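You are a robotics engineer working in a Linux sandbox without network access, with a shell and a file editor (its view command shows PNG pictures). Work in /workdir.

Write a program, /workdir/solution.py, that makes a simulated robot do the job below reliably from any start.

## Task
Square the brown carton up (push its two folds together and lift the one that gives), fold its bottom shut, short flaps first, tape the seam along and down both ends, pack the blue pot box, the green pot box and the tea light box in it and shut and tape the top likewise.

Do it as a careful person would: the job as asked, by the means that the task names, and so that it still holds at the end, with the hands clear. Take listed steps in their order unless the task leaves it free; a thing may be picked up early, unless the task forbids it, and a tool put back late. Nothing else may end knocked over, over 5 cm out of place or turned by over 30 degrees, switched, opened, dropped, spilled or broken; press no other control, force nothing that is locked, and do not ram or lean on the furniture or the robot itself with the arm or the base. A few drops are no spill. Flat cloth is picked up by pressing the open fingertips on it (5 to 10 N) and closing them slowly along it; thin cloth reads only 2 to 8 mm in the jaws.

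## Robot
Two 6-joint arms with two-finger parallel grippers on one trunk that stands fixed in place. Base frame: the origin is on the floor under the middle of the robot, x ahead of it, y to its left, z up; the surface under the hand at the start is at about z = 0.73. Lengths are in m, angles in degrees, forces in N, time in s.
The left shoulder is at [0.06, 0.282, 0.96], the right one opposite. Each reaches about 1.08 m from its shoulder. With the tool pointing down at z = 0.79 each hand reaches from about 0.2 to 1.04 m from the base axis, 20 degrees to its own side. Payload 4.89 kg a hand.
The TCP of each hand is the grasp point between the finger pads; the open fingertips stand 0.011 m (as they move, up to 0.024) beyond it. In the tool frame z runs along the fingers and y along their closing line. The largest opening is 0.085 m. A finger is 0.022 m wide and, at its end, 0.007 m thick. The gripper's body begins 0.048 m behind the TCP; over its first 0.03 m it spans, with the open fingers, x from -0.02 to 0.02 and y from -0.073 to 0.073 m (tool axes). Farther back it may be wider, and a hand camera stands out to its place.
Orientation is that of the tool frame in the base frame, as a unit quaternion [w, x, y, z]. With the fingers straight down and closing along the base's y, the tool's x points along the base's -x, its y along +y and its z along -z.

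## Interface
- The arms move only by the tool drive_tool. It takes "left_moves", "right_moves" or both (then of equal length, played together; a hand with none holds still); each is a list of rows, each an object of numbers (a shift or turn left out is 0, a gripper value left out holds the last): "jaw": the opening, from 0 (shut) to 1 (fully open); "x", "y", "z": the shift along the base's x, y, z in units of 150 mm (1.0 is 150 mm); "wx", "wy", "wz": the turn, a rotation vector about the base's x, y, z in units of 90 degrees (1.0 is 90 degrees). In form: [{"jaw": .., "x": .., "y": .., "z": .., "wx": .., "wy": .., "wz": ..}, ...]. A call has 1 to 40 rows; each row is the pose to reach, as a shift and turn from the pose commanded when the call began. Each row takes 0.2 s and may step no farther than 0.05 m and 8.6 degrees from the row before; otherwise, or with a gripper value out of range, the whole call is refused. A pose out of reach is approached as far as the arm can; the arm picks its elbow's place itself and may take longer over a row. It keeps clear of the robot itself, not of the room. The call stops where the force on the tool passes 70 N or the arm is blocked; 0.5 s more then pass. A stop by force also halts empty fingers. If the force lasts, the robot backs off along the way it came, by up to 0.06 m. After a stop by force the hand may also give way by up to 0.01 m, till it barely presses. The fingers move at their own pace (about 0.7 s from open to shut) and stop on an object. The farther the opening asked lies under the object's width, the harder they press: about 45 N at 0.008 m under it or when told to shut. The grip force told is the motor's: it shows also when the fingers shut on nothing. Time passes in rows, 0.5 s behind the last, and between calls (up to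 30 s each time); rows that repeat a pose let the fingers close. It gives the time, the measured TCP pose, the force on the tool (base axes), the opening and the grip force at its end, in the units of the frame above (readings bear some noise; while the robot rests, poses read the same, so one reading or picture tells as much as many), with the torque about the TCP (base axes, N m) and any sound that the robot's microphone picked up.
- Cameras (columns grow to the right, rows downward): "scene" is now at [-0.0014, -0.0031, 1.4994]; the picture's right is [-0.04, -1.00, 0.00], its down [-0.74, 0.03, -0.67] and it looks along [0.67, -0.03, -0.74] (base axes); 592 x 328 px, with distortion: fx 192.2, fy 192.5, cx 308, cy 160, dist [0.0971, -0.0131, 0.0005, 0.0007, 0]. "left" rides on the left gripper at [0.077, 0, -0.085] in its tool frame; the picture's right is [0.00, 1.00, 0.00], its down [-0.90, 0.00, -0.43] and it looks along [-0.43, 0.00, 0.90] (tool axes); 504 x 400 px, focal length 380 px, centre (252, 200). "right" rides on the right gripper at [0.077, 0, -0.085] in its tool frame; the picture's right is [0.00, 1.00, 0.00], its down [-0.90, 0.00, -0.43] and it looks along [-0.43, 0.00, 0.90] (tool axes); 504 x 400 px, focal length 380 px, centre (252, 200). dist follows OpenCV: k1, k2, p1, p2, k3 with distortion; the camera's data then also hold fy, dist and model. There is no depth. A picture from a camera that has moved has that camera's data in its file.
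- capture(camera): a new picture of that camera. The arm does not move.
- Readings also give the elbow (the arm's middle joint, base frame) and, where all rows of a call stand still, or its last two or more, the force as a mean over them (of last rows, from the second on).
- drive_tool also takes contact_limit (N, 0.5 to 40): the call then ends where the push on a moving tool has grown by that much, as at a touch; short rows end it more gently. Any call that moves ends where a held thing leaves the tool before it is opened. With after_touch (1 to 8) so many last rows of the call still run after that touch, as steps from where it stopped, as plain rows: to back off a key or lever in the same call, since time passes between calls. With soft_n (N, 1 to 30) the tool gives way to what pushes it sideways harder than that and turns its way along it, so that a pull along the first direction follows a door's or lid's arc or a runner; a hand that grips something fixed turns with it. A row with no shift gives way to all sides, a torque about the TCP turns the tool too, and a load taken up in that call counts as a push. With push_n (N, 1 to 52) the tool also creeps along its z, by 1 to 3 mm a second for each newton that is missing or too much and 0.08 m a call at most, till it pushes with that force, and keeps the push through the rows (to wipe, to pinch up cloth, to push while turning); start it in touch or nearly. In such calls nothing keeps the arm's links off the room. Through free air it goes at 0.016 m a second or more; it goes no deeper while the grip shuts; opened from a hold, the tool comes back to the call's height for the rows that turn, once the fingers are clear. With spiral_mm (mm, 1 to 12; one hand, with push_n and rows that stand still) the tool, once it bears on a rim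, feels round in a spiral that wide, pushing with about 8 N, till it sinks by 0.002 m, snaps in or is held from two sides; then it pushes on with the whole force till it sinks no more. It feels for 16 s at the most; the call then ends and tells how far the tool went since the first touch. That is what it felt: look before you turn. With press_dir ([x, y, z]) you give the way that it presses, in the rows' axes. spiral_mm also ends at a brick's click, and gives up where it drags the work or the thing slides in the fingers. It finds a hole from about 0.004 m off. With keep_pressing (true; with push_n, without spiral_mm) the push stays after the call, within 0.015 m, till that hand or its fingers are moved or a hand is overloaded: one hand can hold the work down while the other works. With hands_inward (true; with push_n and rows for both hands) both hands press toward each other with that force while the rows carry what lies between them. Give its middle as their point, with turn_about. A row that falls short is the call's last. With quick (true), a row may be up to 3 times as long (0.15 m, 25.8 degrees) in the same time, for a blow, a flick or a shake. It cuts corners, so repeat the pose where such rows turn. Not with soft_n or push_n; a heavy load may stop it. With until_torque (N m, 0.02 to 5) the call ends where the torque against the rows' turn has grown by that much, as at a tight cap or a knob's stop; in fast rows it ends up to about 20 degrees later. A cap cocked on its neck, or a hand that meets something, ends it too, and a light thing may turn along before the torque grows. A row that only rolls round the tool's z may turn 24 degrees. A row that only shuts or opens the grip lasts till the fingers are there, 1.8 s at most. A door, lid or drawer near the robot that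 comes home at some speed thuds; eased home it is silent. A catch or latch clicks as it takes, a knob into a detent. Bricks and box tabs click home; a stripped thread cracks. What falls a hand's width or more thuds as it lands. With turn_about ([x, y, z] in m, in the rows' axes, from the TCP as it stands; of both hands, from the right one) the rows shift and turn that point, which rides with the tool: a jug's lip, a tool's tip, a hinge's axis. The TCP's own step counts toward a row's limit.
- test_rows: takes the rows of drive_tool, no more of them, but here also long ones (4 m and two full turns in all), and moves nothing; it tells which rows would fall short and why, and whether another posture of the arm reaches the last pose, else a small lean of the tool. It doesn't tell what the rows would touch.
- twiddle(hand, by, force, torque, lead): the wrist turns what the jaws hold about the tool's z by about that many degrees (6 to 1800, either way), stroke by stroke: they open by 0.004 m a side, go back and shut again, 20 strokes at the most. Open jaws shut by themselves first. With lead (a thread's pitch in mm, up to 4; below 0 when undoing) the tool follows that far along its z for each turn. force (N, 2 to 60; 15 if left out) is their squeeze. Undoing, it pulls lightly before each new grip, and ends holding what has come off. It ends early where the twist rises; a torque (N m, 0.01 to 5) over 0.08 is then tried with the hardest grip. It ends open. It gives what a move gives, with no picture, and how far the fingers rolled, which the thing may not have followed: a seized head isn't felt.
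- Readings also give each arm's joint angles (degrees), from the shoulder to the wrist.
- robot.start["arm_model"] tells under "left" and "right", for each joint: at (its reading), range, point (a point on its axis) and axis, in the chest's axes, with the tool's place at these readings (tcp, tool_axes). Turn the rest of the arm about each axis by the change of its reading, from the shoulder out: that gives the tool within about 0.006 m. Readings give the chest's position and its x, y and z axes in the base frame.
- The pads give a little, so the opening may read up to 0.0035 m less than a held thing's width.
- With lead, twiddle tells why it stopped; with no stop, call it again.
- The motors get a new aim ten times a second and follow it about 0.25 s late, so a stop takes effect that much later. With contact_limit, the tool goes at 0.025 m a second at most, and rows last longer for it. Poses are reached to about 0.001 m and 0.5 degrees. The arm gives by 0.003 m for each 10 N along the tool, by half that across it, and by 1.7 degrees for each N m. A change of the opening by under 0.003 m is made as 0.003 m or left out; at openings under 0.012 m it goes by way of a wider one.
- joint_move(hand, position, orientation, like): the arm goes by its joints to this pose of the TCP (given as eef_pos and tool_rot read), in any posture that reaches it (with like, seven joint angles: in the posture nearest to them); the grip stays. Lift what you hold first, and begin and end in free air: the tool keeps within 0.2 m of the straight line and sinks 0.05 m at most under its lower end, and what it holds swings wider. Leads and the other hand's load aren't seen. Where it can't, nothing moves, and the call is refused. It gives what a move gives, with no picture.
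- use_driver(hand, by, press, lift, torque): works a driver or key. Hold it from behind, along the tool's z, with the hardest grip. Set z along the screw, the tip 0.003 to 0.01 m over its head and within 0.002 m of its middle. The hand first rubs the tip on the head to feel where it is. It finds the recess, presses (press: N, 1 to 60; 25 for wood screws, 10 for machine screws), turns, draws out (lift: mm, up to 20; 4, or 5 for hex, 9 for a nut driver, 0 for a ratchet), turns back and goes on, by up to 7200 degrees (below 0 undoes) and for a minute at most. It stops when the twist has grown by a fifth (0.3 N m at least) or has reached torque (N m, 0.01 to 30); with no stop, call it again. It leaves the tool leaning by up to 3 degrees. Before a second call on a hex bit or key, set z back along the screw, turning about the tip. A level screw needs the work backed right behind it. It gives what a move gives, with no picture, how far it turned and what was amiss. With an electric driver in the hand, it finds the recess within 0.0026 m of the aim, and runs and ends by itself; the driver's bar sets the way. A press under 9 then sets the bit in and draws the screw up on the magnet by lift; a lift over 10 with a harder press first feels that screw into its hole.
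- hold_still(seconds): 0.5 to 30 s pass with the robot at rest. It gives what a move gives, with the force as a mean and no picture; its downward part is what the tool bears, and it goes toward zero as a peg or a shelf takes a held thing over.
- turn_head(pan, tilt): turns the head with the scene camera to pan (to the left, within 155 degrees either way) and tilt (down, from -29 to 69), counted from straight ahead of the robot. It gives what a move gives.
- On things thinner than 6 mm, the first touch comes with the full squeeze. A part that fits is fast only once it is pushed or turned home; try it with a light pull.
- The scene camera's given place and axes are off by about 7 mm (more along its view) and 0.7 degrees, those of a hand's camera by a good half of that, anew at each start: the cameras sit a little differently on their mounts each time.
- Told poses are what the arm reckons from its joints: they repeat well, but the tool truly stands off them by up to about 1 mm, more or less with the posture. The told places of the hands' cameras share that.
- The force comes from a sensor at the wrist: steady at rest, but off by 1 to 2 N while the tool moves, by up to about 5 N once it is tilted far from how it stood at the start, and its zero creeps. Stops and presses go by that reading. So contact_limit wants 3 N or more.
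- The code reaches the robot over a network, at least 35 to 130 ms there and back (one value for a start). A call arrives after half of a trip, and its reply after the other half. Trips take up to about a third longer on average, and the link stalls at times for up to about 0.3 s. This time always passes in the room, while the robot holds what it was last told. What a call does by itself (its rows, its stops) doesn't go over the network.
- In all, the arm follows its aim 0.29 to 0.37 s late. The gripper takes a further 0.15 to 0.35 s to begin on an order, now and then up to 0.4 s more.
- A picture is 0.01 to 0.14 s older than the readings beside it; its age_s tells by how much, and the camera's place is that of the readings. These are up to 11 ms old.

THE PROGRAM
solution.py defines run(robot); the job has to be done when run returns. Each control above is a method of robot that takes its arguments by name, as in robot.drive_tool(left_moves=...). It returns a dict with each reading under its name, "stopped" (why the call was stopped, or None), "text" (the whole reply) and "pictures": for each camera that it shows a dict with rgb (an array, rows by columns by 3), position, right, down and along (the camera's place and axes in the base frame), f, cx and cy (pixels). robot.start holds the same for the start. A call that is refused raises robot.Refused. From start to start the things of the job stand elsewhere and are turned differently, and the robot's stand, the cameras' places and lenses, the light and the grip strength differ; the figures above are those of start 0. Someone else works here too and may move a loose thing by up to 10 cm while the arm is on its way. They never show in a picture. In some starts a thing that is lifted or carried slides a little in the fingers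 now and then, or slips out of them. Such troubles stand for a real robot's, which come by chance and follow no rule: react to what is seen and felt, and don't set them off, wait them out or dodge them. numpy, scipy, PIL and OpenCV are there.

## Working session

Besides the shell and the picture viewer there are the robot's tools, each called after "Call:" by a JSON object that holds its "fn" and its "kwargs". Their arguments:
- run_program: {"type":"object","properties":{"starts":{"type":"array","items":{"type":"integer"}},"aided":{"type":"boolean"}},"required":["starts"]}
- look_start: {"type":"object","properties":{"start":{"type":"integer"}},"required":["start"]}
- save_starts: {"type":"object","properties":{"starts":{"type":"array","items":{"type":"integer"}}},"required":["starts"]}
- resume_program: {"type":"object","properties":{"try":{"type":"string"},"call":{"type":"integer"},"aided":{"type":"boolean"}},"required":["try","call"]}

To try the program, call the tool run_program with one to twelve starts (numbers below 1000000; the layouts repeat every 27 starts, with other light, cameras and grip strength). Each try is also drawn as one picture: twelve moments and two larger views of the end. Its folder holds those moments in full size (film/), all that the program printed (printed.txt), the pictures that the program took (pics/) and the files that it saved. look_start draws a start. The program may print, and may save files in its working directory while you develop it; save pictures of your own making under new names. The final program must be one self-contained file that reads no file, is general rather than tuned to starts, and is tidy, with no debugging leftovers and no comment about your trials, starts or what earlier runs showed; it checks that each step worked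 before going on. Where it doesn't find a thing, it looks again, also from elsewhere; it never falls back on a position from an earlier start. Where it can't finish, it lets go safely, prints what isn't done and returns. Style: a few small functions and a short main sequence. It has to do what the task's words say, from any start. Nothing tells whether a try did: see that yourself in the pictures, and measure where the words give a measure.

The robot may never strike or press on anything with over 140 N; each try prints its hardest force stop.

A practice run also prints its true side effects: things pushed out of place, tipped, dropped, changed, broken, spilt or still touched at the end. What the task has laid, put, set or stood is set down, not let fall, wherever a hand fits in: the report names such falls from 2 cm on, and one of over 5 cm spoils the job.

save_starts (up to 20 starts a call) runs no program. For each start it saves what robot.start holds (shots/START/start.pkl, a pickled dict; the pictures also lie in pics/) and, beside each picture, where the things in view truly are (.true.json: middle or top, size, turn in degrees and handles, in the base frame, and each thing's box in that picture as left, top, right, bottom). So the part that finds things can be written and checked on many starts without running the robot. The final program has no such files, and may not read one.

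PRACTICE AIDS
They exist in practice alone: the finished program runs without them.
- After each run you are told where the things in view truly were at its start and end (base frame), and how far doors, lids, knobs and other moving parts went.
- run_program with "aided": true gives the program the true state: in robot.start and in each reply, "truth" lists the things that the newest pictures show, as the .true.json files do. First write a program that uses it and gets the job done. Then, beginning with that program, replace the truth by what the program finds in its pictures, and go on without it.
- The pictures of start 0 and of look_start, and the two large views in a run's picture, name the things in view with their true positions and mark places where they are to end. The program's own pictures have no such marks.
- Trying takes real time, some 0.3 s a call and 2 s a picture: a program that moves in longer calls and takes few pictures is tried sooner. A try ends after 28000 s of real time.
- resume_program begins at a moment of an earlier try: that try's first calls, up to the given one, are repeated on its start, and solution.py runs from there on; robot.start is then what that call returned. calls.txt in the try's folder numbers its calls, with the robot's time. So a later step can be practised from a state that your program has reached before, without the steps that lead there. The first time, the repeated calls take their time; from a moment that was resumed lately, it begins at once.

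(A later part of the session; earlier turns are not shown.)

View /workdir/tmp/m.png

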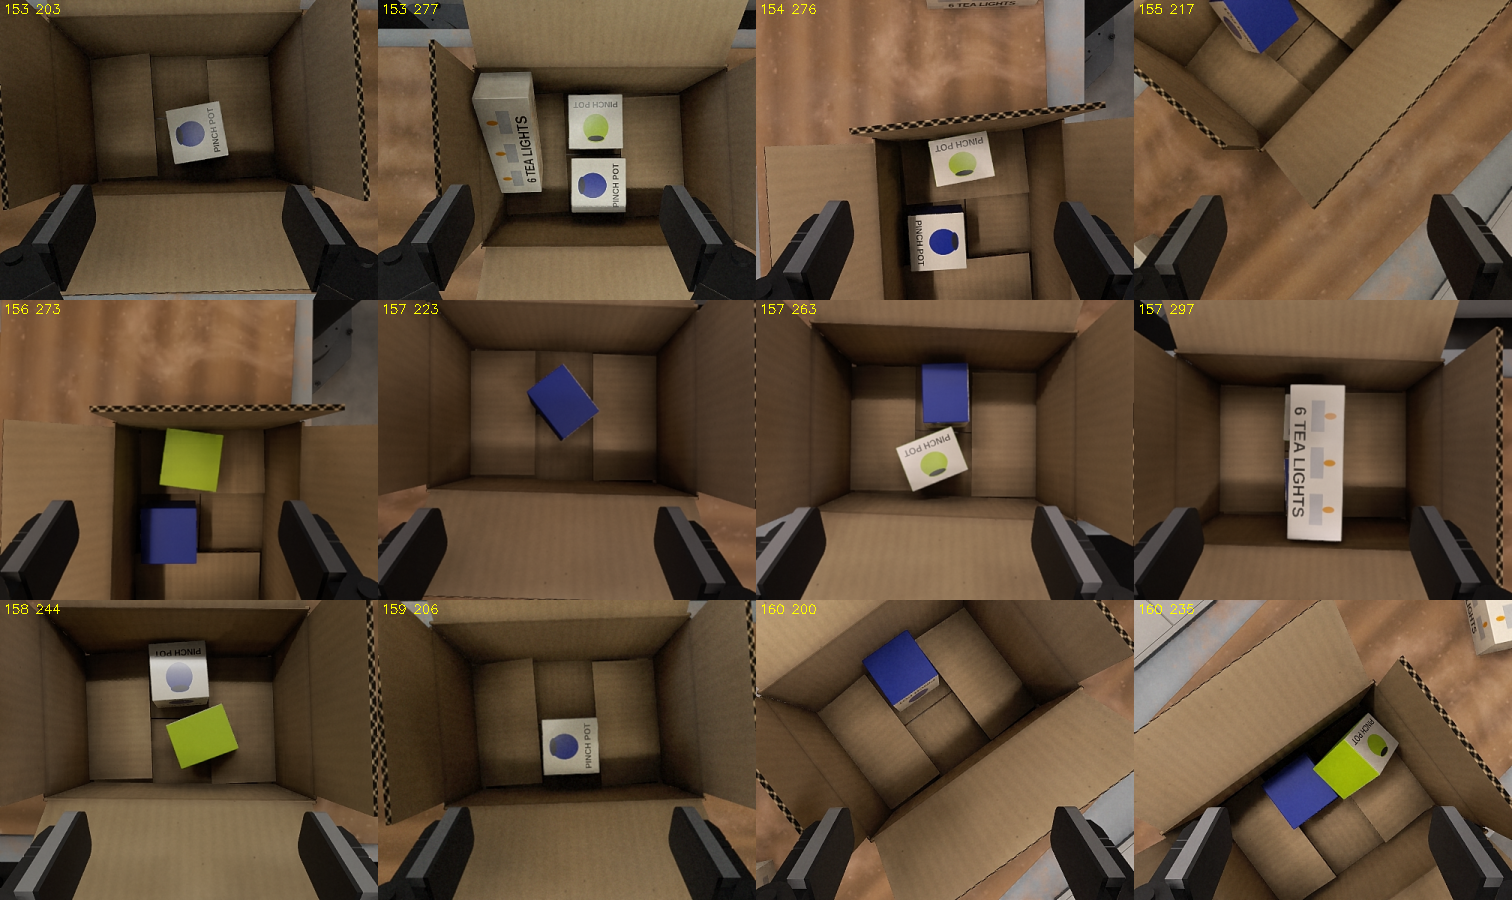

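```bash
cd /workdir && cat build.sh && cat src/z_dev.py | head -60 && wc src/*.py
```

```text
# build.sh dev | final
cd /workdir/src
case $1 in
dev) cat a_core.py b_poses.py c_plan.py d1_match.py d2_eyes.py e_steps.py z_dev.py;;
final) cat a_core.py b_poses.py c_plan.py d1_match.py d2_eyes.py e_steps.py | grep -v '# DEV';;
esac > ../solution.py
python3 -m py_compile ../solution.py && wc -l ../solution.py


# ---------------------------------------------------------------- DEV: logging
import pickle, traceback, sys
np.set_printoptions(precision=3, suppress=True, linewidth=220)


def off(A, B):
    D = inv(A) @ B
    return '[%.1f %.1f %.1f mm %.1f deg]' % (*(D[:3, 3] * 1000), azimuth(D[:3, 0]))


def tool_of(r, hand):
    return pose(r[hand + '_eef_pos'], Rotation.from_quat(np.roll(r[hand + '_tool_rot'], -1)).as_matrix())


def nearest_yaw(T, guess, period):
    if guess is None:
        return T
    d = azimuth(T[:3, 0]) - azimuth(guess[:3, 0])
    return T @ turn(Z, wrap(d, period) - d)


def true_frame(shape, K, guess):
    if shape in BOXES:
        t = K.get(shape)
        return t and nearest_yaw(pose(np.array(t['centre']) - [0, 0, BOXES[shape][2] / 2]) @ turn(Z, t['yaw']), guess, 180 if 'tea' in shape else 90)
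    if shape == 'tape gun':
        t = K.get('red tape gun')
        return t and pose([*t['centre'][:2], t['centre'][2] - GUN_AXIS]) @ turn(Z, t['yaw'])
    if shape == 'flat carton':
        t = K.get('brown carton inside')
        return t and pose([*t['top'][:2], 0.742]) @ turn(Z, t['yaw']) @ shift(0.07, 0.045) @ turn(Z, 180)
    c = lambda n: np.array(K[n]['centre']) if n in K else None
    f, b, l, r = (c('brown carton' + n) for n in ('', ' back wall', ' left wall', ' right wall'))
    pairs = [(p, q) for p, q in ((f, b), (l, r)) if p is not None and q is not None]
    if not pairs:
        return None
    mid = np.mean([p + q for p, q in pairs], axis=0) / 2
    g = azimuth(guess[:3, 0])
    yaws = [wrap(azimuth(p - q) + (90 if p is f else 0) - g, 180) for p, q in pairs]
    return pose([*mid[:2], guess[2, 3]]) @ turn(Z, g + yaws[-1])


def gun_grip2(lean, up):
    return shift(-0.065, -0.018, GUN_AXIS + up) @ turn(Y, -lean) @ pointing(-Z, X)


def true_gun_grip(t, tool):
    from scipy.optimize import least_squares
    G = lambda x: shift(x[1], 0, x[2]) @ gun_grip2(x[0], 0.003)
    def res(x):
        T = tool @ inv(G(x))
        return np.r_[apply(T, (0, 0, GUN_AXIS)) - t['centre'], apply(T, (-0.093, -0.018, GUN_AXIS)) - t['handles'][0], 0.001 * (np.degrees(np.arccos(T[2, 2])) - t['tilt']), x[2] * 0.5]
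    return G(least_squares(res, [45, 0, 0], x_scale=[1, 0.001, 0.001]).x)


def inspect_ends(job):
    c, blocks = job.bench.carton, job.bench.blocks(True)
    for s in (1, -1):
  242  1241  9178 src/a_core.py
  135  1014  6657 src/b_poses.py
  332  2571 18442 src/c_plan.py
  156  1060  8535 src/d1_match.py
  228  1715 12778 src/d2_eyes.py
   66   411  3401 src/d_truth.py
  428  2549 23393 src/e_steps.py
  228  1251 10340 src/z_dev.py
 1815 11812 92724 total
```

```bash
cd /workdir && cp -r src old/src_057 && bash build.sh final && cat src/a_core.py src/b_poses.py
```

```text
1517 ../solution.py
import contextlib
import itertools
import re

import cv2
import numpy as np
from scipy.spatial.transform import Rotation

X, Y, Z = np.eye(3)
HANDS = ('left', 'right')
SIDE = {'left': 1, 'right': -1}
JOINT_RANGE = np.array([[-170, 170], [-38, 112], [2, 159], [-66, 273], [-170, 170], [-175, 175]])  # without folding onto itself
BOARD_TOP, OPEN = 0.742, 0.085
inv = np.linalg.inv
norm = np.linalg.norm


class Trouble(Exception):
    """A step did not work."""


class Astray(Trouble):
    """A thing is not where it should be: it was moved, or missed, or it slipped out of the fingers."""

    def __init__(self, name, near):
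        super().__init__('the %s is not where it should be' % name)
        self.name, self.near = name, near


# ---------------------------------------------------------------- geometry

def unit(v):
    return np.asarray(v, float) / norm(v)


def cross(a, b):
    return np.array([a[1] * b[2] - a[2] * b[1], a[2] * b[0] - a[0] * b[2], a[0] * b[1] - a[1] * b[0]])


def heading(deg):
    return np.array([np.cos(np.radians(deg)), np.sin(np.radians(deg)), 0.0])


def azimuth(v):
    return np.degrees(np.arctan2(v[1], v[0]))


def wrap(deg, period=360):
    return (deg + period / 2) % period - period / 2


def sind(deg):
    return np.sin(np.radians(deg))


def cosd(deg):
    return np.cos(np.radians(deg))


def pose(p=(0, 0, 0), R=np.eye(3)):
    T = np.eye(4)
    T[:3, :3], T[:3, 3] = R, p
    return T


def shift(x=0.0, y=0.0, z=0.0):
    return pose((x, y, z))


def turn(axis, deg):
    return pose(R=cv2.Rodrigues(unit(axis) * np.radians(deg))[0])


def pointing(z, x):
    """Orientation with its z along z and its x as near to x as can be."""
    z = unit(z)
    x = unit(x - z * (z @ x))
    return pose(R=np.array([x, cross(z, x), z]).T)


def apply(T, p):
    return np.asarray(p, float) @ T[:3, :3].T + T[:3, 3]


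def rotvec(A, B):
    """The turn from A to B about base axes, in degrees."""
    return np.degrees(Rotation.from_matrix(B[:3, :3] @ A[:3, :3].T).as_rotvec())


def between(A, B, t):
    R = Rotation.from_rotvec(np.radians(rotvec(A, B)) * t).as_matrix() @ A[:3, :3]
    return pose(A[:3, 3] * (1 - t) + B[:3, 3] * t, R)


def level(T, z):
    """The upright frame at height z under a thing that may lie askew."""
    return shift(*apply(T, 0.03 * Z)[:2], z) @ turn(Z, azimuth(T[:3, 0]))


def apart(A, B):
    return norm(A[:3, 3] - B[:3, 3])


# ---------------------------------------------------------------- arm model

def shoulder(hand):
    return np.array([0.06, 0.42 * SIDE[hand], 0.96])


def arm_points(hand, q):
    """Tool pose, the arm's joints from shoulder to wrist, and the elbow's axis at joint angles q."""
    s = SIDE[hand]
    out, side = heading(-s * q[0]), s * heading(90 - s * q[0])
    elbow = shoulder(hand) + 0.425 * (sind(q[1]) * out + cosd(q[1]) * Z)
    wrist1 = elbow + 0.392 * (sind(q[1] + q[2]) * out + cosd(q[1] + q[2]) * Z)
    pitch = q[1] + q[2] - q[3]
    axis = cosd(pitch) * out - sind(pitch) * Z
    wrist2 = wrist1 - 0.1333 * side
    wrist3 = wrist2 + 0.1 * axis
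    z = -sind(q[4]) * (sind(pitch) * out + cosd(pitch) * Z) - cosd(q[4]) * side
    T = pose(wrist3 + 0.242 * z) @ pointing(z, -axis) @ turn(Z, -s * q[5])
    return T, (shoulder(hand), elbow, wrist1, wrist2, wrist3), side


def joints(hand, T):
    """Joint angles for a tool pose in the arm's usual posture; out of reach, the elbow comes out straight."""
    s, z = SIDE[hand], T[:3, 2]
    d = T[:3, 3] - 0.242 * z - shoulder(hand)
    pan = azimuth(d) + s * np.degrees(np.arcsin(min(1, 0.1333 / norm(d[:2]))))
    out, left = heading(pan), heading(pan + 90)
    axis = unit(cross(z, left))
    far, high = (d - 0.1 * axis) @ out, (d - 0.1 * axis)[2]
    c = np.clip((far ** 2 + high ** 2 - 0.425 ** 2 - 0.392 ** 2) / (2 * 0.425 * 0.392), -1, 1)
    elbow = np.degrees(np.arccos(c))
    lift = np.degrees(np.arctan2(far, high) - np.arctan2(0.392 * sind(elbow), 0.425 + 0.392 * c))
    pitch = np.degrees(np.arctan2(-axis[2], axis @ out))
    swing = np.degrees(np.arctan2(z @ cross(left, axis), -s * z @ left))
    roll = -s * np.degrees(np.arctan2(T[:3, 0] @ cross(axis, z), -T[:3, 0] @ axis))
    return np.array([-s * pan, lift, elbow, wrap(lift + elbow - pitch - 103) + 103, swing, roll])


def angles(poses):
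    return {h: joints(h, T) for h, T in poses.items()}


# ---------------------------------------------------------------- moving

class Arms:
    """Both arms. A dict of hand: tool pose (4 x 4, base frame) is one station; a path is a list of stations."""

    def __init__(self, robot):
        self.robot, self.last = robot, robot.start
        self.aim = {h: self.measured(h) for h in HANDS}
        self.held = {}  # hand: name of what it holds, and the tool's pose in that thing's frame
        self.sounds = []

    def measured(self, hand):
        w, x, y, z = self.last[hand + '_tool_rot']
        return pose(self.last[hand + '_eef_pos'], Rotation.from_quat([x, y, z, w]).as_matrix())

    def force(self, hand):
        return np.array(self.last[hand + '_force'])

    def width(self, hand):
        return self.last[hand + '_grip_width']

    def gripping(self, hand):
        return self.last[hand + '_grip_force'] > 2 and self.width(hand) > 0.01

    def _row(self, hand, T, opening):
        step = np.r_[(T[:3, 3] - self.aim[hand][:3, 3]) / 0.15, rotvec(self.aim[hand], T) / 90]
        row = dict(zip(('x', 'y', 'z', 'wx', 'wy', 'wz'), map(float, step)))
        return row if opening is None else dict(row, jaw=float(min(1, opening / OPEN)))

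    def _spaced(self, path, step, deg):
        """The path, from the present aim on, cut into rows that are short enough."""
        rows, at = [], self.aim
        for to in path:
            n = max(max(apart(at[h], T) / step, norm(rotvec(at[h], T)) / deg) for h, T in to.items())
            n = max(1, int(np.ceil(n - 1e-6)))
            rows += [{h: between(at[h], T, (i + 1) / n) for h, T in to.items()} for i in range(n)]
            at = to
        return rows

    def _drive(self, rows, opening, limit):
        moves = {h + '_moves': [self._row(h, row[h], opening) for row in rows] for h in rows[0]}
        self.last = self.robot.drive_tool(**moves, **({'contact_limit': limit} if limit else {}))
        self.sounds += re.findall(r'\b(rip|snap)\b', self.last['text'])
        stop = self.last['stopped'] or ''.join(re.findall('out of reach.*', self.last['text']))
        self.aim.update({h: self.measured(h) for h in HANDS} if stop else rows[-1])
        for hand in list(self.held):
            if not self.gripping(hand):
                name, grip = self.held.pop(hand)
                raise Astray(name, level(self.measured(hand) @ inv(grip), BOARD_TOP))
        return stop

    def slide(self, path, opening=None, step=0.015, deg=7.5, limit=None):
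        """Go through the stations on straight lines; tells why it stopped, if it did."""
        rows = self._spaced(path, step, deg)
        while rows:
            now = list(itertools.takewhile(lambda row: all(norm(rotvec(self.aim[h], row[h])) < 160 for h in row), rows[:40]))
            stop, done = self._drive(now, opening, limit), len(now)
            if stop:
                harmless = re.search(r'row (\d+)( .*left the tool|: .*short by 0.00\d m and [0-4]\.)', stop)
                if not harmless:
                    return stop
                done = int(harmless.group(1)) - ('left the tool' in stop)
            rows = self._spaced(rows[done:], 0.049, 8.5)
        return None

    def glide(self, path, *args, **options):
        stop = self.slide(path, *args, **options)
        if stop:
            raise Trouble(stop)

    def swing(self, stations, opening):
        """Go by the joints from the first set of joint angles through the others."""
        path, ts = [], np.linspace(0, 1, 41)
        for a, b in zip(stations, stations[1:]):
            def at(t):
                return {h: arm_points(h, a[h] + (b[h] - a[h]) * t)[0] for h in b}
            fine = [at(t) for t in ts]
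            rows = np.cumsum([0] + [max(max(apart(p[h], q[h]) / 0.035, norm(rotvec(p[h], q[h])) / 8) for h in b) + 1e-6
                                    for p, q in zip(fine, fine[1:])])
            path += [at(t) for t in np.interp(np.linspace(0, rows[-1], int(rows[-1]) + 2)[1:], rows, ts)]
        return self.slide(path, opening, step=0.049, deg=8.5)

    def set_fingers(self, hand, opening):
        self.glide([{hand: self.aim[hand]}] * 6, opening)

    def feel(self, station, values, along, newtons):
        """Step through station(value) until the hands are pushed back, each along its direction, that much harder.

        It gives the value for just that push."""
        self.glide([station(values[0])] * 3)
        free, push = {h: self.force(h) for h in along}, 0.0
        for before, value in zip(values, values[1:]):
            self.glide([station(value)] * 3)
            less, push = push, np.mean([(self.force(h) - free[h]) @ way for h, way in along.items()])
            if push > newtons:
                return np.interp(newtons, [less, push], [before, value])
        raise Trouble('nothing was felt where something should be')


# ---------------------------------------------------------------- the things, and where the hands go on them
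# A carton frame has its origin in the middle of the upper face, x along the seam towards the left hand's end, z up.

LENGTH, WIDTH, WALL, FLAP, CARD = 0.2, 0.14, 0.101, 0.07, 0.0035
UPRIGHT, UPENDED = 0.1072, 0.1755  # height of the upper face, with the lower flaps shut and open
FLOOR = 0.004                      # height of the floor inside, between the short flaps
FOLD_STOP = 135                    # how far the folds of the flat carton open
BLUE, GREEN, TEA = 'blue pot box', 'green pot box', 'tea light box'
BOXES = {BLUE: (0.054, 0.054, 0.042), GREEN: (0.054, 0.054, 0.042), TEA: (0.12, 0.042, 0.036)}
CAMERA = pose((0.077, 0, -0.085)) @ pointing((-0.43, 0, 0.9), X)
GUN_AXIS = 0.029                   # the gun's frame lies on the board, x from handle to roller
GUN, ROLLER = 'tape gun', np.array([0.139, -0.049, 0.032])
DOWN_THE_END = 0.045               # the tape goes about half way down the end walls


def raised(poses, z):
    return {h: shift(z=z) @ T for h, T in poses.items()}


class Opening:
    """The hands on the two folds of the carton: gives is 1 if the left fold gives, -1 if the right one does."""

    def __init__(self, gives, tilt):
        self.gives, self.tilt = gives, tilt
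        self.lower = dict.fromkeys(HANDS, 0.0)  # how much lower each hand goes to just touch the board

    def lying(self, flat, angle, up=0.0):
        """Frame on the diagonal of the carton, which is opened by angle and rests on its lower crease."""
        lifted = np.interp(angle, [0, 15, 50, 180], [0, 0, 25, 90])
        return (flat @ shift(-0.03 * self.gives, 0, 0.0065 + up) @ turn(Y, self.gives * (lifted - angle / 2))
                @ shift(0.03 * self.gives * cosd(angle / 2), 0, 0.17 * sind(angle / 2)))

    def standing(self, spot, up=0.0):
        """Frame on the diagonal of the carton, which stands on its top flaps."""
        return spot @ turn(Z, 48 * self.gives) @ shift(z=FLAP + WALL / 2 + up) @ turn(X, 90)

    def hands(self, diagonal, angle, squeeze=0.0):
        """The sides of the shut fingers on the folds.

        One fingertip stays hooked in the fold that gives; the other slides on under its fold, to lie flat on the end wall."""
        half, high = 0.17 * cosd(angle / 2) + CARD * sind(angle / 2) - squeeze, 0.03 * self.gives * sind(angle / 2)
        lean = {self.gives: np.interp(angle, [20, 60], [0, 14]), -self.gives: np.interp(angle, [15, 45], [0, 22])}
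        deep = {self.gives: 0.0, -self.gives: np.interp(angle, [35, 65], [0, 0.012])}
        return {h: diagonal @ shift(s * half, 0, s * high - self.lower[h]) @ turn(Y, s * lean[s]) @ shift(z=-deep[s]) @ turn(X, -self.tilt)
                @ pointing(-Z, s * X) @ shift(x=0.011, z=-0.024) for h, s in SIDE.items()}


def hinge(carton, hand, long):
    """Frame on the hinge of that hand's flap, x outward."""
    if long:
        return carton @ turn(Z, 90 * SIDE[hand]) @ shift(WIDTH / 2, 0, -CARD)
    return carton @ turn(Z, 90 - 90 * SIDE[hand]) @ shift(LENGTH / 2, 0, -0.0077)


def on_flap(at, angle, lean, radius, gap=0.0, inner=False, spread=False, yaw=0, camera=1):
    """Fingertips on a flap that is folded inward by angle."""
    R = turn(Z, yaw) @ turn(Y, lean) @ pointing(-Z, camera * X)
    normal = np.array([cosd(angle), 0, sind(angle)]) * (-1 if inner else 1)
    off = (0 if inner else CARD) + gap + abs(normal @ R[:3, :2]) @ [0.011, 0.0495 if spread else 0.007]
    tip = radius * np.array([-sind(angle), 0, cosd(angle)]) + normal * off
    return at @ pose(tip) @ R @ shift(z=-0.011 if spread else -0.024)


def on_short_flaps(carton, angle, gap=0.0):
    lean = np.interp(angle, [100, 150], [20, 0])
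    return {h: on_flap(hinge(carton, h, False), angle, lean, 0.045, gap) for h in HANDS}


def in_long_flaps(carton, angle, gap=0.0):
    return {h: on_flap(hinge(carton, h, True), angle, 20, 0.042, gap, inner=True) for h in HANDS}


def on_long_flaps(carton, angle, out=0.0, down=0.0):
    """The hands push against each other, beside the middle, which leaves room for the right hand to hold the seam."""
    radius, lean = np.interp(angle, [-50, -25, 10], [0.05, 0.048, 0.044]), np.interp(angle, [10, 80], [20, 40])
    gap = max(0, 0.025 * sind(-angle - 20)) - down
    return {h: on_flap(hinge(carton @ shift(-0.03), h, True) @ shift(x=out), angle, lean, radius, gap) for h in HANDS}


def only(hand, station):
    return {hand: station[hand]}


def on_second_flap(carton, angle, yaw, gap=0.0, radius=None, along=0.05):
    radius = radius or np.interp(angle, [0, 60], [0.04, 0.045])
    at = hinge(carton, 'right', True) @ shift(y=along)
    return {'right': on_flap(at, angle, np.interp(angle, [60, 90], [40, 46]), radius, gap, spread=True, yaw=-yaw, camera=-1)}


def on_seam(carton, along, yaw, gap=0.0):
    """The open right hand, one finger on each long flap."""
    return on_second_flap(carton, 90, yaw, gap, 0.077, along)


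def on_ends(axis, tilt, squeeze=0.0):
    """Half-open fingertips on the two end walls."""
    return {h: axis @ turn(X, tilt) @ shift(x=s * (LENGTH / 2 + CARD - squeeze)) @ turn(Y, s * 25)
            @ pointing(-Z, s * X) @ shift(x=0.011, z=-0.02) for h, s in SIDE.items()}


def box_grip(name, lean):
    """The tool in a box's frame: from above, across its width, the camera towards its x."""
    length, width, height = BOXES[name]
    return shift(-min(0.012, (length - width) / 2), 0, height - 0.012) @ turn(Y, -lean) @ pointing(-Z, X) @ shift(z=-0.016)


def box_turns(name):
    return [turn(Z, yaw) for yaw in range(0, 360, 90 if BOXES[name][0] == BOXES[name][1] else 180)]


def box_slots(carton, name):
    """Frames for a box in the carton. They are stacked across its middle, where the short flaps swing past."""
    floor = carton @ shift(z=FLOOR - UPRIGHT)
    if name == TEA:
        return [floor @ shift(z=BOXES[BLUE][2]) @ turn(Z, yaw) for yaw in (90, -90)]
    side = 1 if name == BLUE else -1
    return [floor @ shift(y=-0.032 * side) @ turn(Z, 90 * side)]


def gun_grip(lean):
    return shift(-0.065, -0.018, GUN_AXIS + 0.003) @ turn(Y, -lean) @ pointing(-Z, X)


GUN_GRIP = gun_grip(43)  # the hand leans back so far that the handle nearly lies on the palm


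def rolling(carton, along, up, pitch, grip=GUN_GRIP):
    """The left hand, with the gun's roller at that place and its handle pitched up from behind."""
    return {'left': carton @ shift(along, 0, up) @ turn(Y, pitch) @ turn(X, -90) @ pose(-ROLLER) @ grip}


def viewing(point, along, distance, up):
    return pose(point - unit(along) * distance) @ pointing(along, up) @ inv(CAMERA)
```

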